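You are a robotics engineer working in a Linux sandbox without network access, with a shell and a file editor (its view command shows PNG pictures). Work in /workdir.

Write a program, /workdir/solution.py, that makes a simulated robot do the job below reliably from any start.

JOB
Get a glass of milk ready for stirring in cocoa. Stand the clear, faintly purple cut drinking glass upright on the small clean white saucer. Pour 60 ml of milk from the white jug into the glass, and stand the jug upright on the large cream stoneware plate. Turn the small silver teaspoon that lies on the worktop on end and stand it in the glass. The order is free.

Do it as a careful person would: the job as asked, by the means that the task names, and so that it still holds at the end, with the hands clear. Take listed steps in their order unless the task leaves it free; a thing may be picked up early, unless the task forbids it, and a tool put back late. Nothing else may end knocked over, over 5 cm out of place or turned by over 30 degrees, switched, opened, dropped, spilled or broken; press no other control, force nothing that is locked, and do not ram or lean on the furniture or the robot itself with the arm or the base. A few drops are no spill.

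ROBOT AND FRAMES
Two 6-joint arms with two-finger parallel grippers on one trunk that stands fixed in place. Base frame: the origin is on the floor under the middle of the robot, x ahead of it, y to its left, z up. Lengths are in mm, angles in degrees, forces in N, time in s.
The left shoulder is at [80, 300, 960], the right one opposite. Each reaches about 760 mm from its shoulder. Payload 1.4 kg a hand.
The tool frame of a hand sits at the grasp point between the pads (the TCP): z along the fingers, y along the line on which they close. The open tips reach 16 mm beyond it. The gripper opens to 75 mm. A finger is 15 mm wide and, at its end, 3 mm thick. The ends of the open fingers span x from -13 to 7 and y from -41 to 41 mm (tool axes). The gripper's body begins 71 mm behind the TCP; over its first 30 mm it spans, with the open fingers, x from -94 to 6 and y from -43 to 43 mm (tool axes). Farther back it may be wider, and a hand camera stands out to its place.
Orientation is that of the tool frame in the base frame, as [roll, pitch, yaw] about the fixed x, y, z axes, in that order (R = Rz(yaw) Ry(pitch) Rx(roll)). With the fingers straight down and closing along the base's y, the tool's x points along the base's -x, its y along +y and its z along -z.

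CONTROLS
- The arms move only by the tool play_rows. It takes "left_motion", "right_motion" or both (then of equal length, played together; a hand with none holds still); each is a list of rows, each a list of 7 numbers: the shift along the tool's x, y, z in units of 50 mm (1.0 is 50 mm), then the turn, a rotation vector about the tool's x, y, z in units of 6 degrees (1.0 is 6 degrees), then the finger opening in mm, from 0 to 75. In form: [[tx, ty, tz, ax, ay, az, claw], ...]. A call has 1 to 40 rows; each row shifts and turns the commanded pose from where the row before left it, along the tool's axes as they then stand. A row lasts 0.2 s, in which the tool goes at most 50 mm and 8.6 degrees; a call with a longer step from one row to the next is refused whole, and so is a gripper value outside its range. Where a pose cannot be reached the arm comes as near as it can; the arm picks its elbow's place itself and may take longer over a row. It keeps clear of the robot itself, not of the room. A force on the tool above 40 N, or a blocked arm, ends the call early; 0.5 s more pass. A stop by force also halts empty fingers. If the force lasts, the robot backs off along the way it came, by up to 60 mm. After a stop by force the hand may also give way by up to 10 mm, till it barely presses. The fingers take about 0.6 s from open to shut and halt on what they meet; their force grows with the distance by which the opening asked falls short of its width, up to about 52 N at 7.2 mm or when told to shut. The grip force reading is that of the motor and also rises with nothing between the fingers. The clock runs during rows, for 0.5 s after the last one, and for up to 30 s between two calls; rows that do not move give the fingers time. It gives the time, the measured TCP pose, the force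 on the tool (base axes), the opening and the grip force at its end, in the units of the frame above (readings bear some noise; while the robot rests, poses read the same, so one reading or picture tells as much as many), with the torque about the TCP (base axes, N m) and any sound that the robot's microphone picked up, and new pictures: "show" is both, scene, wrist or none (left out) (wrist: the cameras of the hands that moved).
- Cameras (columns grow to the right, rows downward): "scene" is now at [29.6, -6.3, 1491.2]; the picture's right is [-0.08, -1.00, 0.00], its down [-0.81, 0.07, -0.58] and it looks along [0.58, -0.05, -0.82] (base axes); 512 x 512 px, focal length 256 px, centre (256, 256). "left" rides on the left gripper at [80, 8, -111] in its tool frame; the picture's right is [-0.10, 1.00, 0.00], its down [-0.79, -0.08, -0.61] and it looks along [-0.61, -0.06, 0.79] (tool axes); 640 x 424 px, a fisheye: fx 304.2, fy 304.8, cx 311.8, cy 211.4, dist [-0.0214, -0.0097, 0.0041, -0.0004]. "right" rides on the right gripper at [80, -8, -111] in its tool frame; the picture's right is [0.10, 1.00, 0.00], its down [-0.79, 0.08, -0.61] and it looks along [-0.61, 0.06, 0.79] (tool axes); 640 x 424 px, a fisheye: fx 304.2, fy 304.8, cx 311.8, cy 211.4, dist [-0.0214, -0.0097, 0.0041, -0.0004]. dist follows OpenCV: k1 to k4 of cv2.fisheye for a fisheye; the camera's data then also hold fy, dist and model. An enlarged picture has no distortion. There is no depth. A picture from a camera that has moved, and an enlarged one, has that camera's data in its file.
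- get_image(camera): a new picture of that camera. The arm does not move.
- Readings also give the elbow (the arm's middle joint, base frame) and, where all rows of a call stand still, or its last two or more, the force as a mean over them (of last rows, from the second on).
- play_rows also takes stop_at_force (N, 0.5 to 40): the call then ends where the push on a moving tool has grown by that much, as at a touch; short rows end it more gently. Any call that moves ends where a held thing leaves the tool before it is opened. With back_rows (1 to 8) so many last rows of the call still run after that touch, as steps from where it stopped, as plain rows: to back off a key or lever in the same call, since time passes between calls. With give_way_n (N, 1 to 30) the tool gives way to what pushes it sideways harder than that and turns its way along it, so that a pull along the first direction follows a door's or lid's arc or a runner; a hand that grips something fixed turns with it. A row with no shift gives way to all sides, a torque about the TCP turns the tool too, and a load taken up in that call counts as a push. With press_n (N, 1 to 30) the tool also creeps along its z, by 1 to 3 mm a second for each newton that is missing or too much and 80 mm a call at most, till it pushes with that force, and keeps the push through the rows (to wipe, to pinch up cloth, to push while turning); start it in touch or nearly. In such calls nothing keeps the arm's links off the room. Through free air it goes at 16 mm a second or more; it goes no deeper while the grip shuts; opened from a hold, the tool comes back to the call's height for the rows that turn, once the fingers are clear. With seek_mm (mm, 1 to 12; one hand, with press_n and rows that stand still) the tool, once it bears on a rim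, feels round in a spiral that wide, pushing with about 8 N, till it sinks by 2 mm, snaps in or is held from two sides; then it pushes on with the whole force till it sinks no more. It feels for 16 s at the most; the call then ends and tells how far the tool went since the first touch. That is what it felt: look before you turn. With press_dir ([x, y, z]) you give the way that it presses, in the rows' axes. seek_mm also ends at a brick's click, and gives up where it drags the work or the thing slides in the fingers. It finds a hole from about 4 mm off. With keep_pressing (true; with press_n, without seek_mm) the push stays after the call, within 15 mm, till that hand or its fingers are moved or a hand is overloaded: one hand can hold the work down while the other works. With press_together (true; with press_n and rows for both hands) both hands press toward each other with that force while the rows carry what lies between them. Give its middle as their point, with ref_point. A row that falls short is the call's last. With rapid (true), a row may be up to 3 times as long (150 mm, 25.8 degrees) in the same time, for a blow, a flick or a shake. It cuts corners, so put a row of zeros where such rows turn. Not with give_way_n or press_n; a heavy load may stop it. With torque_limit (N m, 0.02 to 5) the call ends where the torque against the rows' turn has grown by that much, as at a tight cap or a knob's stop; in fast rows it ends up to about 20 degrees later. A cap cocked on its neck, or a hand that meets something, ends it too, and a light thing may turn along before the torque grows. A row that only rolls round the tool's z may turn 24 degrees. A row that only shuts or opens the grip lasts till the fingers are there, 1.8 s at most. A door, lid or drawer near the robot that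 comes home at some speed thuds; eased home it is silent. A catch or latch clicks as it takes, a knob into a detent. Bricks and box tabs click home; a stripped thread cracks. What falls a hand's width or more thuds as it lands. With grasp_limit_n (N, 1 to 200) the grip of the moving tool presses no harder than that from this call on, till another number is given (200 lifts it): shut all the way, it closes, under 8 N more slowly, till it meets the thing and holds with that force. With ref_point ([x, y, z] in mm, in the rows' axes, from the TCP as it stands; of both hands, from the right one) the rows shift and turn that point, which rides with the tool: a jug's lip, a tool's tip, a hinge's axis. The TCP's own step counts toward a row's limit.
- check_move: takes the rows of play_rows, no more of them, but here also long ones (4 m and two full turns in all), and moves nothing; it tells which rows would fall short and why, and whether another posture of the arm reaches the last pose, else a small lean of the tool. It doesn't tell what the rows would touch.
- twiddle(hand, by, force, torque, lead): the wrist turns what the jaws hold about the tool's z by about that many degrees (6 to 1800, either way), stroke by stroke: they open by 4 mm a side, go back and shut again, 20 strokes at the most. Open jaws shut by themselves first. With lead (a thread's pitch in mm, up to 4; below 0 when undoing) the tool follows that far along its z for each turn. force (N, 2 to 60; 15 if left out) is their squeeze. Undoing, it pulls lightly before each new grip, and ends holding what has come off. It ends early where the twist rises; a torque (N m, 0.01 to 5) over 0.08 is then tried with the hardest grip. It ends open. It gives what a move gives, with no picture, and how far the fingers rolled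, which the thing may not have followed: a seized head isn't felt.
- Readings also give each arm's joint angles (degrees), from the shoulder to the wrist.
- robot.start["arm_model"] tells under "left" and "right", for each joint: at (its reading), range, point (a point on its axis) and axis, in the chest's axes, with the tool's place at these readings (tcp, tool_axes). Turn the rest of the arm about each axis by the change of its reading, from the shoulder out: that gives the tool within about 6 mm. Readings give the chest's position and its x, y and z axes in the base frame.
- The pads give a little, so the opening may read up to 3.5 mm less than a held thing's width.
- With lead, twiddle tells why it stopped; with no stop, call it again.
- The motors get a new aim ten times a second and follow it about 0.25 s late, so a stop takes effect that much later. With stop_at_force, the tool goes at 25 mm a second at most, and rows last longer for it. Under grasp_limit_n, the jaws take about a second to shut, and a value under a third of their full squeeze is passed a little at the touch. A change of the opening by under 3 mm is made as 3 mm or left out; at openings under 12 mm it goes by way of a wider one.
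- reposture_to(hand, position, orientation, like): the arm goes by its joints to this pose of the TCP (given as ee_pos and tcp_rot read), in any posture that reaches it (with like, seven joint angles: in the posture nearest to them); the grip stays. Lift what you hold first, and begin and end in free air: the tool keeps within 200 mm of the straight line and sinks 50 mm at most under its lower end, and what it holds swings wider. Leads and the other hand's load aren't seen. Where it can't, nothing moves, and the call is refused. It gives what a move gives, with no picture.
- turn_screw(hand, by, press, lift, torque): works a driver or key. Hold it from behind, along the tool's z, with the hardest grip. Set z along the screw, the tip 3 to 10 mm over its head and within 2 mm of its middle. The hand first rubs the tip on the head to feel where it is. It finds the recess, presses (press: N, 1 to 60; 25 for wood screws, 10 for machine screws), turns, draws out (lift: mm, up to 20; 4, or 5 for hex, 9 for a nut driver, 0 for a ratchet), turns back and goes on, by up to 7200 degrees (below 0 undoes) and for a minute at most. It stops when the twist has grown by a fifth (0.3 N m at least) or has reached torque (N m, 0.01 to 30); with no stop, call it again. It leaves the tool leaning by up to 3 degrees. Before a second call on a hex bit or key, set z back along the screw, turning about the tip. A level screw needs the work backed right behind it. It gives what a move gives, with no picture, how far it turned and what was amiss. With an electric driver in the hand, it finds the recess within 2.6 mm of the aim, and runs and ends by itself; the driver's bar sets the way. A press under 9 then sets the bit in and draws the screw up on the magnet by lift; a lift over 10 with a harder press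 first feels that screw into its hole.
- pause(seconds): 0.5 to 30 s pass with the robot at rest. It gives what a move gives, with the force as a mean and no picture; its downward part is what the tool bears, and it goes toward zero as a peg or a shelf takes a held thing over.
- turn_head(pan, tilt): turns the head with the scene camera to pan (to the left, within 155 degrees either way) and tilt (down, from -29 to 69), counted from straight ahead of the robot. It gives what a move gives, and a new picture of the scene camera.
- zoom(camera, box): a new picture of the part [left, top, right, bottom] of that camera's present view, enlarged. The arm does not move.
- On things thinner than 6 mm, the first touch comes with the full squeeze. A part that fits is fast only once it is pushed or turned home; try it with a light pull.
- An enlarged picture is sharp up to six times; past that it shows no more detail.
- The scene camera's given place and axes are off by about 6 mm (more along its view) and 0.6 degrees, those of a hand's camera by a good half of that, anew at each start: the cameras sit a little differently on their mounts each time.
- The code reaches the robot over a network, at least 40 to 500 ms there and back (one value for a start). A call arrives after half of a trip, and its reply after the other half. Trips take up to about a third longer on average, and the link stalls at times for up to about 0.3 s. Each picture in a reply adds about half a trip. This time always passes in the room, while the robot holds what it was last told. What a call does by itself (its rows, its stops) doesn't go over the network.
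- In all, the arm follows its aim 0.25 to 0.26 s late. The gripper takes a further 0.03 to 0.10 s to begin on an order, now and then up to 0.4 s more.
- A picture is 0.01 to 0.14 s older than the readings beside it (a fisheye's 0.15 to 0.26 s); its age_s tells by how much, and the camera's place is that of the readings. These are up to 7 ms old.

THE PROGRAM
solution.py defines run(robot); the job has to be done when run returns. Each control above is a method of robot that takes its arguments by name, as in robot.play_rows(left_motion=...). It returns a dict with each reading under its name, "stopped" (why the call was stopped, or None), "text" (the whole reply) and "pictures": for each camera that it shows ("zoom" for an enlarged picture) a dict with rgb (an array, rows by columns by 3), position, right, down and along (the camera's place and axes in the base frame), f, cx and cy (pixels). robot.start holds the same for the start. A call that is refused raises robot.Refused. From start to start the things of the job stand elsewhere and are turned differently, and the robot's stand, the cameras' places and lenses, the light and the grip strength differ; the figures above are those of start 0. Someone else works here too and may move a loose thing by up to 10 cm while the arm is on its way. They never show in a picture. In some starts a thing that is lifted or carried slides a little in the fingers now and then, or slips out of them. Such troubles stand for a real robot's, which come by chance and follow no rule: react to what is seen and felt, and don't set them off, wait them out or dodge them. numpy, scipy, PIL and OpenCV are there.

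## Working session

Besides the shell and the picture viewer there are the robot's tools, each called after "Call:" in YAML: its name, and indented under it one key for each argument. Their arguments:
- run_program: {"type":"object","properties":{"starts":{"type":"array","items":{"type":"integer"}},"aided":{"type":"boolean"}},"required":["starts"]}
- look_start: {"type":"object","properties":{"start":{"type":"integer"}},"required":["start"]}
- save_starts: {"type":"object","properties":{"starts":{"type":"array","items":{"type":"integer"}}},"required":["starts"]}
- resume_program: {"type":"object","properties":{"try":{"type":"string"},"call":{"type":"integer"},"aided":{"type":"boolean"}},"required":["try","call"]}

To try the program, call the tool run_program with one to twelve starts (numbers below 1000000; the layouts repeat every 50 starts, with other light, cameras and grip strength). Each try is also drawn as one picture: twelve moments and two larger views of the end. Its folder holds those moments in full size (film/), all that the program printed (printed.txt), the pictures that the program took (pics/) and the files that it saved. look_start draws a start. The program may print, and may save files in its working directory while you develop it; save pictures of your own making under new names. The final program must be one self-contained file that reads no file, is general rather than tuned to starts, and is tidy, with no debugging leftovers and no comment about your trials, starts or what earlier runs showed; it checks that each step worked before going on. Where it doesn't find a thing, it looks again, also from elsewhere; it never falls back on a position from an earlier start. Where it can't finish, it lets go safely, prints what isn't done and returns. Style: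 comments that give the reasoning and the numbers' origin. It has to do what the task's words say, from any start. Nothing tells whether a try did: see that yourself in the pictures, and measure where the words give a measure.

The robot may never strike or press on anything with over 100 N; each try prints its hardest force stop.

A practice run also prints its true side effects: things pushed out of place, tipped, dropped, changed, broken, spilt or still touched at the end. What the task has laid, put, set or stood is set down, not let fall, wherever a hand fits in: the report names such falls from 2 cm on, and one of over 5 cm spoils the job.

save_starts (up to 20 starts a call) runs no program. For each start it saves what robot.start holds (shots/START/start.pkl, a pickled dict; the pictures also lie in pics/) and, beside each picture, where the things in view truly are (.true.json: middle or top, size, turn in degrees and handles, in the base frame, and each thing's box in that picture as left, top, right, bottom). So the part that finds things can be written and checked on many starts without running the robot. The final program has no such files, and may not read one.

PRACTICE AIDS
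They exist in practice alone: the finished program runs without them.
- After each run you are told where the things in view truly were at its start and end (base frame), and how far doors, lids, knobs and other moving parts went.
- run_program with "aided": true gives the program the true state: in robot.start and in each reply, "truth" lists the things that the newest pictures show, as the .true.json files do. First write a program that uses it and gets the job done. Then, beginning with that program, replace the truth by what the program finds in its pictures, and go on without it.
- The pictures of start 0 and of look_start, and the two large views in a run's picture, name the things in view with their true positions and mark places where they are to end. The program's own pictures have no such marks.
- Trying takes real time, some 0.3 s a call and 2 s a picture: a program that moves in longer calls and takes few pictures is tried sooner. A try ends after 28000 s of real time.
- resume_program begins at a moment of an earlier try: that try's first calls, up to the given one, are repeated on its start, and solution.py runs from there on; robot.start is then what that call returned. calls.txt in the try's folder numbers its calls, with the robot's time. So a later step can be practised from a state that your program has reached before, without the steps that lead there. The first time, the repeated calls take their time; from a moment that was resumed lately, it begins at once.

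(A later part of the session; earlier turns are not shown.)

Call:
run_program:
  starts: [3,24,32,19,29,2,6,7,14,18,39,58]
  aided: true

```text
start 3: the program ran to its end; ended at 431 s after 224 calls; force stops 0; side effects: none; picture: runs/025_start3/film.png
truly, at the start (base frame, mm): drinking glass middle [587.0, 215.0, 955.0], turned 95.0 degrees; saucer middle [671.0, 9.0, 910.0], turned 82.0 degrees; milk jug middle [510.0, -56.0, 950.0], turned 15.0 degrees; large stoneware plate middle [530.0, -330.0, 912.0], turned -90.0 degrees; teaspoon middle [441.0, 313.0, 907.0], turned 154.0 degrees; purple glass top [587.0, 215.0, 908.0], turned 95.0 degrees; dish brush middle [480.0, 650.0, 920.0], turned -90.0 degrees; notepad middle [697.0, -220.0, 904.0], turned -90.0 degrees; left crockery cupboard door middle [427.0, 393.0, 506.0], turned to 0.0 degrees (shut 0.0, open 108.0); mug middle [705.0, 232.0, 947.0], turned -115.0 degrees; mug middle [725.0, -390.0, 947.0], turned -120.0 degrees
truly, at the end (base frame, mm): drinking glass middle [668.0, 9.0, 961.0], turned 72.0 degrees; saucer middle [671.0, 9.0, 910.0], turned 83.0 degrees; milk jug middle [513.0, -338.0, 958.0], turned -118.0 degrees; large stoneware plate middle [530.0, -330.0, 912.0], turned -90.0 degrees; teaspoon middle [667.0, 6.0, 976.0], turned 135.0 degrees; purple glass top [668.0, 9.0, 914.0], turned 72.0 degrees; dish brush middle [480.0, 650.0, 920.0], turned -90.0 degrees; sink plug middle [680.0, 695.0, 914.0], turned -90.0 degrees; kitchen scale tare button middle [669.0, -650.0, 919.0], slid to -0.0 (shut 0.0, open 2.0)
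truly, parts that move: left crockery cupboard door turns from 0 (shut) to 108 (open) degrees: 0 at the start, 0 to 0 on the way, 0 at the end; kitchen scale tare button slides from 0 (shut) to 2 (open) mm: -0 at the start, -0 to -0 on the way, -0 at the end; kettle switch turns from 0 (shut) to 14 (open) degrees: 0 at the start, 0 to 0 on the way, 0 at the end; kettle lid turns from 0 (shut) to 82 (open) degrees: -0 at the start, -0 to -0 on the way, -0 at the end; wall cupboard light button slides from 0 (shut) to 2 (open) mm: -0 at the start, -0 to -0 on the way, -0 at the end
Trouble: the glass is not where it was seen
Done; the glass holds 60 ml of milk.

start 24: the program ran to its end; ended at 688 s after 370 calls; force stops 0; side effects: none; picture: runs/025_start24/film.png
truly, at the start (base frame, mm): drinking glass middle [544.0, 217.0, 955.0], turned 45.0 degrees; saucer middle [611.0, 3.0, 910.0], turned -83.0 degrees; milk jug middle [675.0, -200.0, 950.0], turned 179.0 degrees; large stoneware plate middle [580.0, -480.0, 912.0], turned -90.0 degrees; teaspoon middle [483.0, -44.0, 907.0], turned -86.0 degrees; purple glass top [544.0, 217.0, 908.0], turned 45.0 degrees; dish brush middle [530.0, 500.0, 920.0], turned -90.0 degrees; notepad middle [747.0, -370.0, 904.0], turned -90.0 degrees; left crockery cupboard door middle [477.0, 243.0, 506.0], turned to 0.0 degrees (shut 0.0, open 108.0); side plate middle [792.0, 260.0, 910.0], turned -90.0 degrees; right crockery cupboard door middle [477.0, -165.0, 506.0], turned to 0.0 degrees (shut 0.0, open 108.0); sink plug middle [730.0, 545.0, 914.0], turned -90.0 degrees; mug middle [755.0, 82.0, 947.0], turned -115.0 degrees
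truly, at the end (base frame, mm): drinking glass middle [611.0, 7.0, 961.0], turned 47.0 degrees; saucer middle [611.0, 4.0, 910.0], turned -83.0 degrees; milk jug middle [593.0, -493.0, 958.0], turned -176.0 degrees; large stoneware plate middle [580.0, -480.0, 912.0], turned -90.0 degrees; teaspoon middle [612.0, 3.0, 976.0], turned 167.0 degrees; purple glass top [611.0, 7.0, 914.0], turned 47.0 degrees; dish brush middle [530.0, 500.0, 920.0], turned -90.0 degrees
truly, parts that move: left crockery cupboard door turns from 0 (shut) to 108 (open) degrees: 0 at the start, 0 to 0 on the way, 0 at the end; right crockery cupboard door turns from 0 (shut) to 108 (open) degrees: 0 at the start, 0 to 0 on the way, 0 at the end; kettle switch turns from 0 (shut) to 14 (open) degrees: 0 at the start, 0 to 0 on the way, 0 at the end; kitchen scale tare button slides from 0 (shut) to 2 (open) mm: -0 at the start, -0 to -0 on the way, -0 at the end; kettle lid turns from 0 (shut) to 82 (open) degrees: -0 at the start, -0 to -0 on the way, -0 at the end
Trouble: the glass has slid in the fingers
Trouble: the jug has slid in the fingers
Trouble: the jug has slid in the fingers
Trouble: the jug has slid in the fingers
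Trouble: the jug has slid in the fingers
Done; the glass holds 57 ml of milk.

start 32: the program crashed; ended at 1302 s after 600 calls; force stops 0; side effects: none; picture: runs/025_start32/film.png
truly, at the start (base frame, mm): drinking glass middle [635.0, 366.0, 955.0], turned -77.0 degrees; saucer middle [603.0, 91.0, 910.0], turned -77.0 degrees; milk jug middle [649.0, -105.0, 950.0], turned 62.0 degrees; large stoneware plate middle [630.0, -330.0, 912.0], turned -90.0 degrees; teaspoon middle [548.0, 248.0, 907.0], turned -154.0 degrees; purple glass top [635.0, 366.0, 908.0], turned -77.0 degrees; dish brush middle [580.0, 650.0, 920.0], turned -90.0 degrees; notepad middle [797.0, -220.0, 904.0], turned -90.0 degrees; mug middle [825.0, -390.0, 947.0], turned -120.0 degrees
truly, at the end (base frame, mm): drinking glass middle [543.0, -66.0, 955.0], turned -89.0 degrees; saucer middle [603.0, 91.0, 910.0], turned -77.0 degrees; milk jug middle [623.0, -344.0, 958.0], turned -112.0 degrees; large stoneware plate middle [630.0, -330.0, 912.0], turned -90.0 degrees; teaspoon middle [581.0, 368.0, 907.0], turned -139.0 degrees; purple glass top [543.0, -66.0, 908.0], turned -89.0 degrees; mug middle [805.0, 232.0, 947.0], turned -115.0 degrees; dish brush middle [580.0, 650.0, 920.0], turned -90.0 degrees; side plate middle [842.0, 410.0, 910.0], turned -90.0 degrees; sink plug middle [780.0, 695.0, 914.0], turned -90.0 degrees; steel scourer middle [950.0, 528.0, 916.0]
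truly, parts that move: kitchen scale tare button slides from 0 (shut) to 2 (open) mm: -0 at the start, -0 to -0 on the way, -0 at the end; kettle switch turns from 0 (shut) to 14 (open) degrees: 0 at the start, 0 to 0 on the way, 0 at the end; kettle lid turns from 0 (shut) to 82 (open) degrees: -0 at the start, -0 to -0 on the way, -0 at the end; left crockery cupboard door turns from 0 (shut) to 108 (open) degrees: 0 at the start, 0 to 0 on the way, 0 at the end
Trouble: the jug has slid in the fingers
Trouble: the move was stopped: stopped in row 7 (left hand): the held thing left the tool; the commanded pose is now the measured one
Trouble: the move was stopped: stopped in row 3 (left hand): the held thing left the tool; the commanded pose is now the measured one
Trouble: the move was stopped: stopped in row 7 (left hand): the held thing left the tool; the commanded pose is now the measured one
dev abort

start 19: the program ran to its end; ended at 376 s after 213 calls; force stops 0; side effects: none; picture: runs/025_start19/film.png
truly, at the start (base frame, mm): drinking glass middle [610.0, 369.0, 955.0], turned 153.0 degrees; saucer middle [656.0, 118.0, 910.0], turned 98.0 degrees; milk jug middle [585.0, -77.0, 950.0], turned 125.0 degrees; large stoneware plate middle [630.0, -330.0, 912.0], turned -90.0 degrees; teaspoon middle [511.0, 97.0, 907.0], turned 88.0 degrees; purple glass top [610.0, 369.0, 908.0], turned 153.0 degrees; dish brush middle [580.0, 650.0, 920.0], turned -90.0 degrees; notepad middle [797.0, -220.0, 904.0], turned -90.0 degrees; mug middle [825.0, -390.0, 947.0], turned -120.0 degrees
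truly, at the end (base frame, mm): drinking glass middle [659.0, 114.0, 961.0], turned 130.0 degrees; saucer middle [658.0, 116.0, 910.0], turned 99.0 degrees; milk jug middle [617.0, -345.0, 958.0], turned -123.0 degrees; large stoneware plate middle [630.0, -330.0, 912.0], turned -90.0 degrees; teaspoon middle [670.0, 106.0, 981.0], turned 163.0 degrees; purple glass top [659.0, 114.0, 914.0], turned 130.0 degrees; dish brush middle [580.0, 650.0, 920.0], turned -90.0 degrees
truly, parts that move: kitchen scale tare button slides from 0 (shut) to 2 (open) mm: -0 at the start, -0 to -0 on the way, -0 at the end; kettle switch turns from 0 (shut) to 14 (open) degrees: 0 at the start, 0 to 0 on the way, 0 at the end; kettle lid turns from 0 (shut) to 82 (open) degrees: -0 at the start, -0 to -0 on the way, -0 at the end; right crockery cupboard door turns from 0 (shut) to 108 (open) degrees: 0 at the start, 0 to 0 on the way, 0 at the end; left crockery cupboard door turns from 0 (shut) to 108 (open) degrees: 0 at the start, 0 to 0 on the way, 0 at the end
Done; the glass holds 59 ml of milk.

start 29: the program crashed; ended at 1042 s after 600 calls; force stops 0; side effects: none; picture: runs/025_start29/film.png
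truly, at the start (base frame, mm): drinking glass middle [540.0, 320.0, 955.0], turned -136.0 degrees; saucer middle [520.0, 116.0, 910.0], turned 104.0 degrees; milk jug middle [567.0, -41.0, 950.0], turned 107.0 degrees; large stoneware plate middle [530.0, -280.0, 912.0], turned -90.0 degrees; teaspoon middle [436.0, 285.0, 907.0], turned 87.0 degrees; purple glass top [540.0, 320.0, 908.0], turned -136.0 degrees; mug middle [705.0, 282.0, 947.0], turned -115.0 degrees; dish brush middle [480.0, 700.0, 920.0], turned -90.0 degrees; notepad middle [697.0, -170.0, 904.0], turned -90.0 degrees; left crockery cupboard door middle [427.0, 443.0, 506.0], turned to 0.0 degrees (shut 0.0, open 108.0); mug middle [725.0, -340.0, 947.0], turned -120.0 degrees
truly, at the end (base frame, mm): drinking glass middle [540.0, 320.0, 955.0], turned -136.0 degrees; saucer middle [520.0, 116.0, 910.0], turned 104.0 degrees; milk jug middle [522.0, -292.0, 958.0], turned -88.0 degrees; large stoneware plate middle [530.0, -280.0, 912.0], turned -90.0 degrees; teaspoon middle [436.0, 285.0, 907.0], turned 87.0 degrees; purple glass top [540.0, 320.0, 908.0], turned -136.0 degrees; dish brush middle [480.0, 700.0, 920.0], turned -90.0 degrees; kitchen scale tare button middle [669.0, -600.0, 919.0], slid to -0.0 (shut 0.0, open 2.0); sink plug middle [680.0, 745.0, 914.0], turned -90.0 degrees
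truly, parts that move: left crockery cupboard door turns from 0 (shut) to 108 (open) degrees: 0 at the start, 0 to 0 on the way, 0 at the end; kitchen scale tare button slides from 0 (shut) to 2 (open) mm: -0 at the start, -0 to -0 on the way, -0 at the end; kettle switch turns from 0 (shut) to 14 (open) degrees: 0 at the start, 0 to 0 on the way, 0 at the end; kettle lid turns from 0 (shut) to 82 (open) degrees: -0 at the start, -0 to -0 on the way, -0 at the end; wall cupboard light button slides from 0 (shut) to 2 (open) mm: -0 at the start, -0 to -0 on the way, -0 at the end
Trouble: the move was stopped: stopped in row 7 (right hand): the held thing left the tool; the commanded pose is now the measured one
Trouble: the move was stopped: stopped in row 6 (right hand): the held thing left the tool; the commanded pose is now the measured one
Trouble: the move was stopped: stopped in row 5 (right hand): the held thing left the tool; the commanded pose is now the measured one
Trouble: the move was stopped: stopped in row 5 (right hand): the held thing left the tool; the commanded pose is now the measured one
Trouble: the jug has slid in the fingers
Trouble: the move was stopped: stopped in row 5 (right hand): the held thing left the tool; the commanded pose is now the measured one
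Trouble: the move was stopped: stopped in row 6 (right hand): the held thing left the tool; the commanded pose is now the measured one
dev abort

start 2: the program ran to its end; ended at 629 s after 367 calls; force stops 0; side effects: none; picture: runs/025_start2/film.png
truly, at the start (base frame, mm): drinking glass middle [630.0, 335.0, 955.0], turned 12.0 degrees; saucer middle [568.0, 77.0, 910.0], turned 163.0 degrees; milk jug middle [732.0, -56.0, 950.0], turned 178.0 degrees; large stoneware plate middle [630.0, -330.0, 912.0], turned -90.0 degrees; teaspoon middle [544.0, 310.0, 907.0], turned 83.0 degrees; purple glass top [630.0, 335.0, 908.0], turned 12.0 degrees; dish brush middle [580.0, 650.0, 920.0], turned -90.0 degrees; notepad middle [797.0, -220.0, 904.0], turned -90.0 degrees; left crockery cupboard door middle [527.0, 393.0, 506.0], turned to 0.0 degrees (shut 0.0, open 108.0); mug middle [805.0, 232.0, 947.0], turned -115.0 degrees; mug middle [825.0, -390.0, 947.0], turned -120.0 degrees
truly, at the end (base frame, mm): drinking glass middle [569.0, 83.0, 961.0], turned 14.0 degrees; saucer middle [569.0, 86.0, 910.0], turned 166.0 degrees; milk jug middle [570.0, -332.0, 958.0], turned -168.0 degrees; large stoneware plate middle [630.0, -330.0, 912.0], turned -90.0 degrees; teaspoon middle [718.0, 203.0, 907.0], turned 154.0 degrees; dish brush middle [580.0, 650.0, 920.0], turned -90.0 degrees
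truly, parts that move: left crockery cupboard door turns from 0 (shut) to 108 (open) degrees: 0 at the start, 0 to 0 on the way, 0 at the end; kitchen scale tare button slides from 0 (shut) to 2 (open) mm: -0 at the start, -0 to -0 on the way, -0 at the end; kettle switch turns from 0 (shut) to 14 (open) degrees: 0 at the start, 0 to 0 on the way, 0 at the end; kettle lid turns from 0 (shut) to 82 (open) degrees: -0 at the start, -0 to -0 on the way, -0 at the end
Trouble: the move was stopped: stopped in row 5 (right hand): the arm was blocked; the commanded pose is now the measured one
Trouble: the jug has slid in the fingers
Trouble: the jug has slid in the fingers
Trouble: the jug has slid in the fingers
Trouble: the move was stopped: stopped in row 15 (left hand): the held thing left the tool; the commanded pose is now the measured one
Trouble: no next step is within reach
Trouble: the spoon is not where it was seen
Trouble: no next step is within reach
Trouble: no next step is within reach
Trouble: no next step is within reach
Not done: the spoon is not in the glass

start 6: the program ran to its end; ended at 433 s after 250 calls; force stops 0; side effects: none; picture: runs/025_start6/film.png
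truly, at the start (base frame, mm): drinking glass middle [516.0, 376.0, 955.0], turned -10.0 degrees; saucer middle [630.0, 105.0, 910.0], turned -170.0 degrees; milk jug middle [470.0, 30.0, 950.0], turned 109.0 degrees; large stoneware plate middle [530.0, -280.0, 912.0], turned -90.0 degrees; teaspoon middle [457.0, 234.0, 907.0], turned 0.0 degrees; purple glass top [516.0, 376.0, 908.0], turned -10.0 degrees; dish brush middle [480.0, 700.0, 920.0], turned -90.0 degrees; notepad middle [697.0, -170.0, 904.0], turned -90.0 degrees; mug middle [725.0, -340.0, 947.0], turned -120.0 degrees; left crockery cupboard door middle [427.0, 443.0, 506.0], turned to 0.0 degrees (shut 0.0, open 108.0)
truly, at the end (base frame, mm): drinking glass middle [630.0, 103.0, 961.0], turned -12.0 degrees; saucer middle [630.0, 105.0, 910.0], turned -170.0 degrees; milk jug middle [516.0, -295.0, 958.0], turned -118.0 degrees; large stoneware plate middle [530.0, -280.0, 912.0], turned -90.0 degrees; teaspoon middle [636.0, 89.0, 981.0], turned 136.0 degrees; dish brush middle [480.0, 700.0, 920.0], turned -90.0 degrees; kitchen scale tare button middle [669.0, -600.0, 919.0], slid to -0.0 (shut 0.0, open 2.0)
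truly, parts that move: left crockery cupboard door turns from 0 (shut) to 108 (open) degrees: 0 at the start, 0 to 0 on the way, 0 at the end; kitchen scale tare button slides from 0 (shut) to 2 (open) mm: -0 at the start, -0 to -0 on the way, -0 at the end; kettle switch turns from 0 (shut) to 14 (open) degrees: 0 at the start, 0 to 0 on the way, 0 at the end; kettle lid turns from 0 (shut) to 82 (open) degrees: -0 at the start, -0 to -0 on the way, -0 at the end; wall cupboard light button slides from 0 (shut) to 2 (open) mm: -0 at the start, -0 to -0 on the way, -0 at the end
Trouble: the spoon is not where it was seen
Done; the glass holds 63 ml of milk.

start 7: the program ran to its end; ended at 399 s after 203 calls; force stops 0; side effects: none; picture: runs/025_start7/film.png
truly, at the start (base frame, mm): drinking glass middle [673.0, 298.0, 955.0], turned -67.0 degrees; saucer middle [639.0, 153.0, 910.0], turned -95.0 degrees; milk jug middle [577.0, -76.0, 950.0], turned -82.0 degrees; large stoneware plate middle [630.0, -330.0, 912.0], turned -90.0 degrees; teaspoon middle [516.0, 339.0, 907.0], turned 86.0 degrees; purple glass top [673.0, 298.0, 908.0], turned -67.0 degrees; dish brush middle [580.0, 650.0, 920.0], turned -90.0 degrees; notepad middle [797.0, -220.0, 904.0], turned -90.0 degrees; left crockery cupboard door middle [527.0, 393.0, 506.0], turned to 0.0 degrees (shut 0.0, open 108.0); mug middle [805.0, 232.0, 947.0], turned -115.0 degrees; mug middle [825.0, -390.0, 947.0], turned -120.0 degrees
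truly, at the end (base frame, mm): drinking glass middle [635.0, 151.0, 961.0], turned -69.0 degrees; saucer middle [637.0, 152.0, 910.0], turned -96.0 degrees; milk jug middle [615.0, -338.0, 958.0], turned -141.0 degrees; large stoneware plate middle [630.0, -330.0, 912.0], turned -90.0 degrees; teaspoon middle [643.0, 139.0, 981.0], turned 143.0 degrees; purple glass top [635.0, 151.0, 914.0], turned -69.0 degrees; dish brush middle [580.0, 650.0, 920.0], turned -90.0 degrees
truly, parts that move: left crockery cupboard door turns from 0 (shut) to 108 (open) degrees: 0 at the start, 0 to 0 on the way, 0 at the end; kitchen scale tare button slides from 0 (shut) to 2 (open) mm: -0 at the start, -0 to -0 on the way, -0 at the end; kettle switch turns from 0 (shut) to 14 (open) degrees: 0 at the start, 0 to 0 on the way, 0 at the end; kettle lid turns from 0 (shut) to 82 (open) degrees: -0 at the start, -0 to -0 on the way, -0 at the end
Trouble: the jug has slid in the fingers
Done; the glass holds 60 ml of milk.

start 14: the program ran to its end; ended at 475 s after 242 calls; force stops 0; side effects: none; picture: runs/025_start14/film.png
truly, at the start (base frame, mm): drinking glass middle [519.0, 237.0, 955.0], turned 123.0 degrees; saucer middle [542.0, 7.0, 910.0], turned 176.0 degrees; milk jug middle [464.0, -152.0, 950.0], turned 174.0 degrees; large stoneware plate middle [480.0, -380.0, 912.0], turned -90.0 degrees; teaspoon middle [389.0, 239.0, 907.0], turned 128.0 degrees; purple glass top [519.0, 237.0, 908.0], turned 123.0 degrees; dish brush middle [430.0, 600.0, 920.0], turned -90.0 degrees; mug middle [655.0, 182.0, 947.0], turned -115.0 degrees; side plate middle [692.0, 360.0, 910.0], turned -90.0 degrees
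truly, at the end (base frame, mm): drinking glass middle [541.0, 6.0, 961.0], turned 124.0 degrees; saucer middle [542.0, 7.0, 910.0], turned 176.0 degrees; milk jug middle [475.0, -397.0, 958.0], turned -110.0 degrees; large stoneware plate middle [480.0, -380.0, 912.0], turned -90.0 degrees; teaspoon middle [554.0, 0.0, 981.0], turned 158.0 degrees; purple glass top [541.0, 6.0, 914.0], turned 124.0 degrees; dish brush middle [430.0, 600.0, 920.0], turned -90.0 degrees; sink plug middle [630.0, 645.0, 914.0], turned -90.0 degrees; mug middle [675.0, -440.0, 947.0], turned -120.0 degrees; kitchen scale tare button middle [619.0, -700.0, 919.0], slid to -0.0 (shut 0.0, open 2.0); notepad middle [647.0, -270.0, 904.0], turned -90.0 degrees
truly, parts that move: kitchen scale tare button slides from 0 (shut) to 2 (open) mm: -0 at the start, -0 to -0 on the way, -0 at the end; kettle switch turns from 0 (shut) to 14 (open) degrees: 0 at the start, 0 to 0 on the way, 0 at the end; kettle lid turns from 0 (shut) to 82 (open) degrees: -0 at the start, -0 to -0 on the way, -0 at the end; wall cupboard light button slides from 0 (shut) to 2 (open) mm: -0 at the start, -0 to -0 on the way, -0 at the end; left crockery cupboard door turns from 0 (shut) to 108 (open) degrees: 0 at the start, 0 to 0 on the way, 0 at the end
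Trouble: the jug has slid in the fingers
Done; the glass holds 62 ml of milk.

start 18: the program crashed; ended at 1204 s after 600 calls; force stops 0; side effects: none; picture: runs/025_start18/film.png
truly, at the start (base frame, mm): drinking glass middle [571.0, 446.0, 955.0], turned -129.0 degrees; saucer middle [462.0, 195.0, 910.0], turned 170.0 degrees; milk jug middle [552.0, 34.0, 950.0], turned -2.0 degrees; large stoneware plate middle [530.0, -230.0, 912.0], turned -90.0 degrees; teaspoon middle [458.0, 399.0, 907.0], turned -64.0 degrees; purple glass top [571.0, 446.0, 908.0], turned -129.0 degrees; mug middle [705.0, 332.0, 947.0], turned -115.0 degrees; mug middle [725.0, -290.0, 947.0], turned -120.0 degrees; notepad middle [697.0, -120.0, 904.0], turned -90.0 degrees; left crockery cupboard door middle [427.0, 493.0, 506.0], turned to 0.0 degrees (shut 0.0, open 108.0); kitchen scale tare button middle [669.0, -550.0, 919.0], slid to -0.0 (shut 0.0, open 2.0)
truly, at the end (base frame, mm): drinking glass middle [440.0, 2.0, 955.0], turned -129.0 degrees; saucer middle [462.0, 195.0, 910.0], turned 170.0 degrees; milk jug middle [529.0, -245.0, 958.0], turned -84.0 degrees; large stoneware plate middle [530.0, -230.0, 912.0], turned -90.0 degrees; teaspoon middle [451.0, -10.0, 975.0], turned 138.0 degrees; dish brush middle [480.0, 750.0, 920.0], turned -90.0 degrees; kitchen scale tare button middle [669.0, -550.0, 919.0], slid to -0.0 (shut 0.0, open 2.0)
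truly, parts that move: left crockery cupboard door turns from 0 (shut) to 108 (open) degrees: 0 at the start, 0 to 0 on the way, 0 at the end; kitchen scale tare button slides from 0 (shut) to 2 (open) mm: -0 at the start, -0 to -0 on the way, -0 at the end; kettle switch turns from 0 (shut) to 14 (open) degrees: 0 at the start, 0 to 0 on the way, 0 at the end; kettle lid turns from 0 (shut) to 82 (open) degrees: -0 at the start, -0 to -0 on the way, -0 at the end
dev abort

start 39: the program ran to its end; ended at 713 s after 324 calls; force stops 0; side effects: none; picture: runs/025_start39/film.png
truly, at the start (base frame, mm): drinking glass middle [551.0, 326.0, 955.0], turned 67.0 degrees; saucer middle [662.0, 68.0, 910.0], turned 88.0 degrees; milk jug middle [433.0, -38.0, 950.0], turned 76.0 degrees; large stoneware plate middle [530.0, -330.0, 912.0], turned -90.0 degrees; teaspoon middle [456.0, 158.0, 907.0], turned -120.0 degrees; purple glass top [551.0, 326.0, 908.0], turned 67.0 degrees; dish brush middle [480.0, 650.0, 920.0], turned -90.0 degrees; notepad middle [697.0, -220.0, 904.0], turned -90.0 degrees; mug middle [705.0, 232.0, 947.0], turned -115.0 degrees; left crockery cupboard door middle [427.0, 393.0, 506.0], turned to 0.0 degrees (shut 0.0, open 108.0); mug middle [725.0, -390.0, 947.0], turned -120.0 degrees
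truly, at the end (base frame, mm): drinking glass middle [663.0, 70.0, 961.0], turned 71.0 degrees; saucer middle [662.0, 68.0, 910.0], turned 88.0 degrees; milk jug middle [527.0, -346.0, 958.0], turned -100.0 degrees; large stoneware plate middle [530.0, -330.0, 912.0], turned -90.0 degrees; teaspoon middle [665.0, 70.0, 976.0], turned 137.0 degrees; purple glass top [663.0, 70.0, 914.0], turned 71.0 degrees; dish brush middle [480.0, 650.0, 920.0], turned -90.0 degrees; sink plug middle [680.0, 695.0, 914.0], turned -90.0 degrees; kitchen scale tare button middle [669.0, -650.0, 919.0], slid to -0.0 (shut 0.0, open 2.0)
truly, parts that move: left crockery cupboard door turns from 0 (shut) to 108 (open) degrees: 0 at the start, 0 to 0 on the way, 0 at the end; kitchen scale tare button slides from 0 (shut) to 2 (open) mm: -0 at the start, -0 to -0 on the way, -0 at the end; kettle switch turns from 0 (shut) to 14 (open) degrees: 0 at the start, 0 to 0 on the way, 0 at the end; kettle lid turns from 0 (shut) to 82 (open) degrees: -0 at the start, -0 to -0 on the way, -0 at the end; wall cupboard light button slides from 0 (shut) to 2 (open) mm: -0 at the start, -0 to -0 on the way, -0 at the end; right crockery cupboard door turns from 0 (shut) to 108 (open) degrees: 0 at the start, 0 to 0 on the way, 0 at the end
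Trouble: the move was stopped: stopped in row 5 (right hand): the held thing left the tool; the commanded pose is now the measured one
Trouble: the jug has slid in the fingers
Trouble: the move was stopped: stopped in row 5 (left hand): the held thing left the tool; the commanded pose is now the measured one
Done; the glass holds 61 ml of milk.

start 58: the program ran to its end; ended at 440 s after 234 calls; force stops 0; side effects: none; picture: runs/025_start58/film.png
truly, at the start (base frame, mm): drinking glass middle [599.0, 356.0, 955.0], turned 147.0 degrees; saucer middle [725.0, 4.0, 910.0], turned 136.0 degrees; milk jug middle [552.0, -100.0, 950.0], turned 55.0 degrees; large stoneware plate middle [630.0, -330.0, 912.0], turned -90.0 degrees; teaspoon middle [555.0, 173.0, 907.0], turned -36.0 degrees; purple glass top [599.0, 356.0, 908.0], turned 147.0 degrees; dish brush middle [580.0, 650.0, 920.0], turned -90.0 degrees; notepad middle [797.0, -220.0, 904.0], turned -90.0 degrees; mug middle [825.0, -390.0, 947.0], turned -120.0 degrees
truly, at the end (base frame, mm): drinking glass middle [723.0, 3.0, 961.0], turned 136.0 degrees; saucer middle [724.0, 4.0, 910.0], turned 137.0 degrees; milk jug middle [636.0, -333.0, 958.0], turned -119.0 degrees; large stoneware plate middle [630.0, -331.0, 912.0], turned -90.0 degrees; teaspoon middle [732.0, -8.0, 981.0], turned 137.0 degrees; purple glass top [723.0, 3.0, 914.0], turned 136.0 degrees; dish brush middle [580.0, 650.0, 920.0], turned -90.0 degrees
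truly, parts that move: kitchen scale tare button slides from 0 (shut) to 2 (open) mm: -0 at the start, -0 to -0 on the way, -0 at the end; kettle switch turns from 0 (shut) to 14 (open) degrees: 0 at the start, 0 to 0 on the way, 0 at the end; kettle lid turns from 0 (shut) to 82 (open) degrees: -0 at the start, -0 to -0 on the way, -0 at the end; left crockery cupboard door turns from 0 (shut) to 108 (open) degrees: 0 at the start, 0 to 0 on the way, 0 at the end
Done; the glass holds 61 ml of milk.
```

```bash
cd /workdir; for s in 29 18; do echo "--- $s"; grep -E "==|TROUBLE|gripped|STOP|end|cal" runs/025_start$s/notes.txt | cut -c1-130 | head -70; done
```

```text
--- 29
23 t62 cal (array([ 0.2, -0.1,  0. ,  1.2, -0.6, -1.3]), array([ 67. , 302. , 963.2])) (array([-0.2, -0.1, -0.1, -4.5, -0.8, -2.7]
26 t62 == shift jug right 19.5 [588.   0. 900.]
34 t86 gripped 61.4 88.0
52 t111 == shift jug right 14.9 [588.   0. 900.]
63 t133 gripped 60.8 89.0
78 t153 == put_on jug right 8.3 [ 525. -279.  908.]
89 t180 gripped 61.2 88.0
105 t200 == put_on jug right 13.8 [ 501. -279.  908.]
116 t223 gripped 61.6 89.0
117 t226 STOP stopped in row 7 (right hand): the held thing left the tool; the commanded pose is now the measured one
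117 t226 TROUBLE the move was stopped: stopped in row 7 (right hand): the held thing left the tool; the com
117 t226 == recover
124 t233 == put_on jug right 13.8 [ 500. -279.  908.]
131 t251 gripped 61.6 86.0
143 t265 == put_on jug right 13.0 [ 526. -279.  908.]
154 t290 gripped 61.4 88.0
168 t306 == put_on jug right 13.8 [ 500. -280.  908.]
179 t330 gripped 61.4 85.0
180 t332 STOP stopped in row 6 (right hand): the held thing left the tool; the commanded pose is now the measured one
180 t332 TROUBLE the move was stopped: stopped in row 6 (right hand): the held thing left the tool; the com
180 t332 == recover
187 t340 == put_on jug right 13.8 [ 500. -280.  908.]
194 t360 gripped 61.6 87.0
195 t362 STOP stopped in row 5 (right hand): the held thing left the tool; the commanded pose is now the measured one
195 t362 TROUBLE the move was stopped: stopped in row 5 (right hand): the held thing left the tool; the com
195 t362 == recover
202 t369 == put_on jug right 13.8 [ 500. -280.  908.]
213 t392 gripped 61.4 93.0
228 t409 == put_on jug right 13.0 [ 525. -279.  908.]
239 t432 gripped 61.4 85.0
240 t434 STOP stopped in row 5 (right hand): the held thing left the tool; the commanded pose is now the measured one
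240 t434 TROUBLE the move was stopped: stopped in row 5 (right hand): the held thing left the tool; the com
240 t434 == recover
247 t442 == put_on jug right 13.1 [ 525. -279.  908.]
258 t462 gripped 61.4 90.0
274 t481 == put_on jug right 13.8 [ 500. -280.  908.]
281 t499 gripped 61.2 85.0
282 t501 TROUBLE the jug has slid in the fingers
282 t501 == recover
291 t512 == put_on jug right 14.7 [ 476. -281.  908.]
302 t535 gripped 61.6 87.0
303 t537 STOP stopped in row 5 (right hand): the held thing left the tool; the commanded pose is now the measured one
303 t537 TROUBLE the move was stopped: stopped in row 5 (right hand): the held thing left the tool; the com
303 t537 == recover
310 t545 == put_on jug right 13.8 [ 500. -280.  908.]
317 t565 gripped 61.6 85.0
329 t579 == put_on jug right 13.0 [ 526. -279.  908.]
340 t604 gripped 61.4 85.0
355 t621 == put_on jug right 13.8 [ 501. -280.  908.]
363 t643 gripped 61.4 87.0
377 t660 == put_on jug right 12.9 [ 526. -279.  908.]
388 t685 gripped 61.0 84.0
401 t700 == put_on jug right 13.8 [ 501. -280.  908.]
412 t728 gripped 61.6 87.0
426 t744 == put_on jug right 13.0 [ 526. -279.  908.]
433 t764 gripped 61.2 86.0
446 t778 == put_on jug right 13.8 [ 500. -279.  908.]
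454 t799 gripped 61.6 87.0
469 t816 == put_on jug right 12.9 [ 525. -279.  908.]
479 t837 gripped 61.4 88.0
492 t852 == put_on jug right 13.8 [ 501. -280.  908.]
499 t874 gripped 61.4 85.0
511 t888 == put_on jug right 12.9 [ 526. -279.  908.]
522 t910 gripped 61.2 85.0
536 t927 == put_on jug right 13.8 [ 501. -280.  908.]
547 t952 gripped 61.6 86.0
559 t966 == put_on jug right 12.9 [ 525. -279.  908.]
569 t988 gripped 61.2 85.0
581 t1003 == put_on jug right 14.7 [ 476. -281.  908.]
592 t1031 gripped 61.6 85.0
--- 18
23 t67 cal (array([ 0.1, -0. , -0.2, -0.2, -0.7,  2. ]), array([ 59.8, 298.8, 964.1])) (array([-0.3,  0.3,  0. , -1.2,  1.2,  3.2]
26 t67 == shift jug right 13.2 [589.  35. 900.]
34 t101 gripped 61.6 88.0
47 t121 == shift jug right 14.5 [589.  35. 900.]
58 t147 gripped 61.2 85.0
73 t168 == shift jug right 15.1 [589.  35. 900.]
83 t193 gripped 61.8 89.0
97 t213 == shift jug right 13.7 [589.  35. 900.]
104 t238 gripped 61.8 88.0
119 t259 == shift jug right 14.9 [589.  35. 900.]
129 t285 gripped 61.8 88.0
142 t303 == shift jug right 14.3 [589.  35. 900.]
151 t328 gripped 61.8 88.0
164 t348 == put_on jug right 14.9 [ 527. -229.  908.]
172 t373 gripped 61.8 90.0
188 t397 == shift glass left 4.0 [441.   0. 900.]
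199 t420 gripped 65.9 92.0
215 t446 == put_on jug right 13.9 [ 527. -229.  908.]
226 t473 gripped 61.6 85.0
239 t491 == put_on jug right 13.1 [ 527. -229.  908.]
248 t515 gripped 61.6 89.0
261 t533 == put_on jug right 14.2 [ 502. -233.  908.]
272 t561 gripped 61.6 87.0
285 t579 == put_on jug right 13.3 [ 527. -229.  908.]
296 t606 gripped 61.6 87.0
308 t623 == put_on jug right 14.2 [ 503. -233.  908.]
319 t651 gripped 61.6 85.0
331 t668 == put_on jug right 13.3 [ 527. -229.  908.]
339 t688 gripped 61.6 84.0
351 t705 == put_on jug right 14.2 [ 503. -233.  908.]
358 t728 gripped 61.6 88.0
373 t748 == put_on jug right 13.3 [ 527. -229.  908.]
380 t770 gripped 61.2 87.0
393 t788 == put_on jug right 14.0 [ 527. -229.  908.]
400 t810 gripped 61.6 87.0
414 t828 == put_on jug right 13.1 [ 527. -229.  908.]
422 t855 gripped 61.6 89.0
436 t874 == put_on jug right 14.2 [ 503. -233.  908.]
444 t903 gripped 61.6 86.0
457 t921 == put_on jug right 13.3 [ 527. -229.  908.]
468 t950 gripped 61.8 89.0
481 t968 == put_on jug right 14.2 [ 503. -233.  908.]
492 t1000 gripped 61.6 87.0
506 t1019 == pour jug right 0.0 [ 488. -103.  925.]
519 t1054 gripped 63.6 75.0
579 t1151 == stand_spoon spoon left 1.5 [444.  -3. 932.]
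584 t1174 gripped 8.0 19.0
600 t1202 == put_on glass left 3.0 [462. 195. 906.]
600 t1202 end real 3956 cpu 292
```

```bash
cd /workdir; for s in 32 2; do echo "--- $s"; grep -E "==|TROUBLE|gripped|end|cal" runs/025_start$s/notes.txt | cut -c1-130 | head -70; done; tail -qn1 runs/025_start*/notes.txt
```

```text
--- 32
23 t72 cal (array([ 0.2, -0.4, -0.1, -3.5, -0.3, -1.7]), array([ 45.9, 300.1, 963.9])) (array([-0.6,  0.1,  0. ,  1.2,  2.8,  2. ]
26 t72 == put_on jug right 17.7 [ 625. -329.  908.]
35 t101 gripped 60.2 84.0
52 t127 == put_on jug right 7.6 [ 626. -329.  908.]
59 t147 gripped 61.9 88.0
75 t172 == shift glass left 4.2 [541. -66. 900.]
82 t192 gripped 65.8 95.0
99 t222 == pour jug right 0.0 [ 567. -180.  925.]
108 t252 gripped 62.6 75.0
112 t259 TROUBLE the jug has slid in the fingers
112 t259 == recover
128 t286 == pour jug right 0.0 [ 567. -180.  925.]
142 t320 gripped 62.9 74.0
205 t428 == shift spoon left 16.6 [533. 331. 900.]
210 t451 gripped 4.4 18.0
222 t469 == shift spoon left 16.8 [524. 283. 900.]
229 t495 gripped 4.4 18.0
243 t514 == shift spoon left 16.3 [537. 331. 900.]
249 t534 gripped 4.4 18.0
250 t536 TROUBLE the move was stopped: stopped in row 7 (left hand): the held thing left the tool; the comm
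250 t536 == recover
257 t545 == shift spoon left 16.3 [537. 331. 900.]
265 t571 gripped 5.1 18.0
277 t588 == shift spoon left 16.7 [524. 283. 900.]
284 t614 gripped 4.4 18.0
297 t632 == shift spoon left 16.3 [537. 331. 900.]
302 t658 gripped 4.6 18.0
315 t676 == shift spoon left 16.8 [525. 283. 900.]
323 t703 gripped 4.8 18.0
337 t722 == shift spoon left 16.2 [537. 331. 900.]
343 t748 gripped 4.5 18.0
345 t752 TROUBLE the move was stopped: stopped in row 3 (left hand): the held thing left the tool; the comm
345 t752 == recover
352 t761 == shift spoon left 16.9 [525. 283. 900.]
360 t789 gripped 4.8 18.0
374 t808 == shift spoon left 16.2 [537. 331. 900.]
382 t837 gripped 4.5 18.0
394 t854 == shift spoon left 16.8 [524. 283. 900.]
402 t883 gripped 4.4 18.0
403 t886 TROUBLE the move was stopped: stopped in row 7 (left hand): the held thing left the tool; the comm
403 t886 == recover
410 t893 == shift spoon left 16.8 [525. 283. 900.]
417 t916 gripped 4.4 18.0
430 t934 == shift spoon left 16.2 [536. 331. 900.]
436 t958 gripped 4.4 18.0
448 t976 == shift spoon left 16.8 [524. 283. 900.]
456 t1003 gripped 4.5 18.0
469 t1021 == shift spoon left 16.3 [537. 331. 900.]
475 t1048 gripped 4.2 18.0
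487 t1064 == shift spoon left 16.8 [524. 283. 900.]
495 t1093 gripped 4.6 18.0
508 t1112 == shift spoon left 16.3 [537. 331. 900.]
513 t1136 gripped 4.2 18.0
524 t1152 == shift spoon left 16.8 [524. 283. 900.]
532 t1173 gripped 4.4 18.0
545 t1192 == shift spoon left 16.3 [537. 331. 900.]
553 t1213 gripped 4.8 18.0
566 t1231 == shift spoon left 16.7 [524. 283. 900.]
571 t1249 gripped 4.7 18.0
584 t1267 == shift spoon left 16.3 [537. 331. 900.]
591 t1287 gripped 4.5 18.0
600 t1302 end real 4842 cpu 301
--- 2
23 t54 cal (array([-0.2, -0.2, -0.1, -5.9,  0.8, -3.3]), array([ 36.3, 302.2, 966.5])) (array([ 0.2, -0.3, -0.1, -4.1, -1.4,  1.8]
26 t54 == put_on jug right 16.5 [ 578. -327.  908.]
37 t81 gripped 61.0 90.0
40 t86 TROUBLE the move was stopped: stopped in row 5 (right hand): the arm was blocked; the commanded po
40 t86 == recover
55 t104 == put_on jug right 15.2 [ 578. -327.  908.]
65 t123 gripped 60.7 86.0
85 t146 == shift glass left 4.6 [564. -88. 900.]
95 t168 gripped 66.7 91.0
112 t191 == pour jug right 0.0 [ 598. -195.  925.]
126 t219 gripped 62.6 76.0
142 t237 TROUBLE the jug has slid in the fingers
142 t237 == recover
161 t264 == pour jug right 0.0 [ 599. -195.  925.]
172 t289 gripped 63.6 74.0
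189 t309 TROUBLE the jug has slid in the fingers
189 t309 == recover
210 t338 == pour jug right 0.0 [ 598. -195.  925.]
221 t361 gripped 62.9 76.0
270 t428 TROUBLE the jug has slid in the fingers
270 t428 == recover
289 t455 == put_on glass left 3.3 [569.  77. 906.]
300 t478 gripped 66.5 91.0
317 t498 == shift spoon left 9.5 [554. 442. 900.]
322 t513 gripped 4.6 16.0
333 t526 == stand_spoon spoon left 2.5 [573.  80. 938.]
340 t547 gripped 7.4 18.0
342 t553 TROUBLE the move was stopped: stopped in row 15 (left hand): the held thing left the tool; the com
342 t553 == recover
349 t560 == look_around
351 t584 TROUBLE no next step is within reach
351 t584 == recover
354 t584 == shift spoon left 42.8 [544. 385. 900.]
356 t597 TROUBLE the spoon is not where it was seen
356 t597 == recover
361 t601 TROUBLE no next step is within reach
361 t601 == recover
364 t601 TROUBLE no next step is within reach
364 t601 == recover
367 t601 TROUBLE no next step is within reach
367 t601 == recover
367 t601 end real 2627 cpu 171
242 t474 end real 2598 cpu 111
600 t1202 end real 3956 cpu 292
213 t375 end real 1772 cpu 81
367 t601 end real 2627 cpu 171
370 t688 end real 2888 cpu 134
600 t1041 end real 2754 cpu 299
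224 t430 end real 2371 cpu 97
600 t1302 end real 4842 cpu 301
324 t711 end real 2988 cpu 145
234 t439 end real 1934 cpu 94
250 t433 end real 2482 cpu 113
203 t397 end real 1949 cpu 75
```

```bash
cd /workdir; cat dev/lib.py; grep -E "find jug|==" runs/025_start18/notes.txt | cut -c1-130 | head -24;  grep -E "find jug|==" runs/025_start29/notes.txt | cut -c1-130 | head -12; grep -E "find spoon|==" runs/025_start32/notes.txt | cut -c1-130 | sed -n 10,18p
```

```text
import sys,pickle,glob,time,types,numpy as np,cv2
src=''.join(open(f).read() for f in sorted(glob.glob('/workdir/src/[a-z]_*.py')))
import os
if open('/workdir/dev/built.py').read()!=src: open('/tmp/b%d'%os.getpid(),'w').write(src); os.system('cp /tmp/b%d /workdir/dev/.b%d; mv /workdir/dev/.b%d /workdir/dev/built.py'%((os.getpid(),)*3))
import built as S
from built import *
np.set_printoptions(precision=2,suppress=True,linewidth=170)
class Replay:
    def __init__(s,L): s.L=L; s.start=L[0][2]
def load(run):
    return pickle.load(open('/workdir/runs/'+run+'/log.pkl','rb'))
def truth(r,name):
    for t in r.get('truth',[]):
        if t['name']==name: return t
def setup(run):
    L=load(run); b=Body(Replay(L)); c,b.head_error=pickle.load(open('/workdir/runs/'+run+'/cal.pkl','rb'))
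    for h,a in b.arms.items(): a.offset,a.bend,a.mount,a.base=c[h]
    b.head_picture=[r for n,k,r in L if n=='turn_head'][0]['pictures']['scene']
    d=pickle.load(open('/workdir/runs/'+run+'/scene.pkl','rb'))
    hv=View(dict(rgb=d['rgb'],f=d['focal'][0],cx=d['centre'][0]+.5,cy=d['centre'][1]+.5),camera_pose(b.head_picture)@b.head_error)
    T={}
    for n,k,r in L:
        for t in r.get('truth',[]): T.setdefault(t['name'],t)
    G={}
    for k,n in dict(glass='drinking glass',saucer='saucer',jug='milk jug',plate='large stoneware plate',spoon='teaspoon').items():
        t=T[n]; c=np.array(t['centre'][:2]+[900.]); y=t['yaw']
        if k=='jug': c=c-20*level(y); y=wrap(y+180)
        G[k]=(c,y)
    return L,b,hv,G
RUNS=['014_start23']+['015_start%d'%i for i in (2,4,7,8,11,18,24,28,36,38)]
def crop(v,n,F,size=300,span=None,pts=True):
    e,pl,bu,fu=LOOKS[n](apply(inverse(F),v.eye),True); e=np.concatenate([e,fu]); P=v.pixels(apply(F,e[:,0])); lo,hi=P.min(0),P.max(0); c=(lo+hi)/2; s=size/((hi-lo).max()*1.25) if span is None else size/span
    M=np.array([[s,0,size/2-s*c[0]],[0,s,size/2-s*c[1]]]); im=cv2.warpAffine(v.rgb[...,::-1].copy(),M,(size,size),flags=cv2.INTER_CUBIC)
    if pts:
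        for p in (P-c)*s+size/2: cv2.circle(im,(int(round(p[0])),int(round(p[1]))),1,(0,255,0),-1)
    return im
def sheet(ims,cols,name='a'):
    while len(ims)%cols: ims.append(ims[0]*0)
    cv2.imwrite('/workdir/v/'+name+'.png',np.vstack([np.hstack(ims[i:i+cols]) for i in range(0,len(ims),cols)]))
def notes(run): return pickle.load(open(glob.glob('/workdir/runs/'+run+'*/log.pkl')[0] if '_start' not in run else '/workdir/runs/'+run+'/log.pkl','rb'))
def asview(d):
    v=View.__new__(View); v.__dict__.update(d); return v
def overlay(v,n,F,col=(0,255,0),im=None):
    im=v.rgb[...,::-1].copy() if im is None else im
    e,pl,bu,fu=LOOKS[n](apply(inverse(F),v.eye),True); e=np.concatenate([e,fu])
    for p in v.pixels(apply(F,e[:,0])): cv2.circle(im,(int(round(p[0])),int(round(p[1]))),1,col,-1)
    return im
26 t67 find jug 0.83 [535.  35. 900.] err [3.3 0.  0. ] 2 
26 t67 == shift jug right 13.2 [589.  35. 900.]
47 t121 find jug 0.95 [586.  35. 900.] err [ 1.1 -1.7  0. ] -0 
47 t121 == shift jug right 14.5 [589.  35. 900.]
73 t168 find jug 0.97 [590.  37. 900.] err [ 1.7 -1.4  0. ] -3 
73 t168 == shift jug right 15.1 [589.  35. 900.]
97 t213 find jug 0.95 [586.  34. 900.] err [ 1.5 -0.9  0. ] -3 
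97 t213 == shift jug right 13.7 [589.  35. 900.]
119 t259 find jug 0.96 [592.  35. 900.] err [ 0.5 -1.5  0. ] -2 
119 t259 == shift jug right 14.9 [589.  35. 900.]
142 t303 find jug 0.96 [584.  36. 900.] err [ 2.  -1.2  0. ] -2 
142 t303 == shift jug right 14.3 [589.  35. 900.]
164 t348 find jug 0.96 [589.  34. 900.] err [ 0.9 -1.7  0. ] -2 
164 t348 == put_on jug right 14.9 [ 527. -229.  908.]
188 t397 find jug 0.87 [ 524. -232.  908.] err [-0.2 -2.   0. ] 0 
188 t397 == shift glass left 4.0 [441.   0. 900.]
215 t446 find jug 0.88 [ 525. -232.  908.] err [ 0.1 -2.3  0. ] 0 
215 t446 == put_on jug right 13.9 [ 527. -229.  908.]
239 t491 find jug 0.97 [ 527. -228.  908.] err [ 0.8 -2.4  0. ] 0 
239 t491 == put_on jug right 13.1 [ 527. -229.  908.]
261 t533 find jug 0.88 [ 526. -230.  908.] err [-0.4 -2.3  0. ] -1 
261 t533 == put_on jug right 14.2 [ 502. -233.  908.]
285 t579 find jug 0.83 [ 502. -236.  908.] err [-0.4 -2.6  0. ] 0 
285 t579 == put_on jug right 13.3 [ 527. -229.  908.]
26 t62 find jug 0.92 [570. -58. 900.] err [-2.8  1.8  0. ] 2 
26 t62 == shift jug right 19.5 [588.   0. 900.]
52 t111 find jug 1.01 [588.  -0. 900.] err [0.3 0.2 0. ] 2 
52 t111 == shift jug right 14.9 [588.   0. 900.]
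78 t153 find jug 0.93 [588.   0. 900.] err [ 0.7 -1.2  0. ] -2 
78 t153 == put_on jug right 8.3 [ 525. -279.  908.]
105 t200 find jug 0.78 [ 527. -280.  908.] err [-3.1 -0.9  0. ] 0 
105 t200 == put_on jug right 13.8 [ 501. -279.  908.]
117 t226 == recover
124 t233 find jug 0.82 [ 522. -270.  908.] err [-2.8 -1.4  0. ] 1 
124 t233 == put_on jug right 13.8 [ 500. -279.  908.]
143 t265 find jug 0.75 [ 501. -283.  908.] err [-3.1 -0.7  0. ] -2 
128 t286 find spoon 0.47 [501. 219. 900.] err [-2.7 -7.8  0. ] 4 
128 t286 == pour jug right 0.0 [ 567. -180.  925.]
205 t428 find spoon 0.47 [501. 219. 900.] err [-3.3 -7.2  0. ] 4 
205 t428 == shift spoon left 16.6 [533. 331. 900.]
222 t469 find spoon 0.53 [533. 333. 900.] err [-1.1 -0.8  1. ] -0 TILT 5 
222 t469 == shift spoon left 16.8 [524. 283. 900.]
243 t514 find spoon 0.49 [521. 284. 900.] err [-4.2  0.9  4. ] -2 TILT 18 
243 t514 == shift spoon left 16.3 [537. 331. 900.]
250 t536 == recover
```

```bash
cd /workdir; sed -n '/^317 /,$p' runs/025_start2/notes.txt | grep -vE "find (glass|jug|plate|saucer)" | cut -c1-150 | head -60; sed -n '/^26 t54 ==/,/^55 /p' runs/025_start2/notes.txt | cut -c1-140
```

```text
317 t498 find spoon 0.48 [555. 361. 900.] err [4.8 2.4 0. ] -4 
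317 t498 == shift spoon left 9.5 [554. 442. 900.]
319 t509 confirm spoon 0.46 [553. 364. 898.] err [ 3.   5.3 -2.1] -2 moved [-1.8  2.9] rival 0.46
321 t512 off left 15 0.4
321 t512 at grip spoon left [-3.6  1.1  5. ] 0.4 w 32.2
322 t513 off left 13 1.6
322 t513 gripped 4.6 16.0
323 t515 leg 4.6 [-0.5  0.3 -4. ]
324 t517 leg 4.6 [-1.6  0.5  1. ]
326 t519 at set spoon left [0.9 0.1 2.7] 0.6 w 4.6
333 t526 find spoon 0.67 [551. 439. 900.] err [2.  3.4 3. ] 0 TILT 13 
333 t526 == stand_spoon spoon left 2.5 [573.  80. 938.]
335 t540 confirm spoon 0.42 [551. 435. 901.] err [ 2.4 -0.5  4. ] 4 TILT 13 moved [ 0.4 -3.9] rival 0.42
339 t545 at grip spoon left [-1.2 -4.8 -2.1] 0.9 w 32.6
340 t547 gripped 7.4 18.0
342 t553 STOP stopped in row 15 (left hand): the held thing left the tool; the commanded pose is now the measured one
342 t553 TROUBLE the move was stopped: stopped in row 15 (left hand): the held thing left the tool; the com
342 t553 == recover
349 t560 find spoon 0.26 [676. 226. 900.] err [1.7 1.8 3. ] -0 TILT 13 
349 t560 == look_around
350 t575 find spoon 0.15 [471. 148. 900.] err [-202.7  -76.6    3. ] 107 TILT 13 
350 t575 find spoon 0.35 [ 421. -406.  900.] err [-253.2 -630.9    3. ] -73 TILT 13 
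351 t584 TROUBLE no next step is within reach
351 t584 == recover
354 t584 find spoon 0.32 [421. 654. 900.] err [-252.7  429.5    3. ] -60 TILT 13 
354 t584 == shift spoon left 42.8 [544. 385. 900.]
356 t597 confirm spoon 0.12 [429. 660. 909.] err [-245.1  435.2   11.7] -66 TILT 13 moved [7.6 5.7] rival 0.33
356 t597 TROUBLE the spoon is not where it was seen
356 t597 == recover
361 t601 find spoon 0.41 [421. 654. 900.] err [-252.7  429.5    3. ] -60 TILT 13 
361 t601 TROUBLE no next step is within reach
361 t601 == recover
364 t601 find spoon 0.40 [421. 654. 900.] err [-252.7  429.2    3. ] -60 TILT 13 
364 t601 TROUBLE no next step is within reach
364 t601 == recover
367 t601 find spoon 0.40 [421. 654. 900.] err [-252.7  429.5    3. ] -60 TILT 13 
367 t601 TROUBLE no next step is within reach
367 t601 == recover
367 t601 end real 2627 cpu 171
26 t54 == put_on jug right 16.5 [ 578. -327.  908.]
28 t72 confirm jug 0.45 [750. -57. 897.] err [-1.8 -0.  -2.7] 0 moved [-0.1  0.3] rival 0.45
30 t73 confirm jug 0.30 [751. -59. 901.] err [-1.3 -2.7  0.6] -12 moved [ 0.6 -2.6] rival 0.38
35 t79 off right 15 2.4
36 t80 at grip jug right [1.4 0.7 1.3] 0.8 w 74.9
37 t81 gripped 61.0 90.0
38 t83 off right 14 0.6
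38 t83 leg 61.0 [  2.7   1.  -13.7]
40 t86 STOP stopped in row 5 (right hand): the arm was blocked; the commanded pose is now the measured one
40 t86 TROUBLE the move was stopped: stopped in row 5 (right hand): the arm was blocked; the commanded po
40 t86 == recover
41 t87 leg 61.0 [ 1.   0.2 -5.3]
42 t88 off right 13 1.2
42 t88 leg 61.0 [ 4.7  0.2 12.6]
44 t90 TEXT t: 90.3
left_ee_pos: [330.9, 560.4, 1124.4]
left_tcp_rot: [179.8, 35.8, -135.3]
left_contact_force: [1.2, 0.4, -0.4]
left_torque: [-0.01, -0.04, -0.02
44 t90 leg 61.0 [ 1.4 -0.9 -0.4]
45 t91 off right 21 2.8
46 t93 at set jug right [-0.  -1.   0.6] 0.5 w 61.0
55 t104 find glass 0.78 [631. 335. 900.] err [1.1 0.1 0. ]  
```

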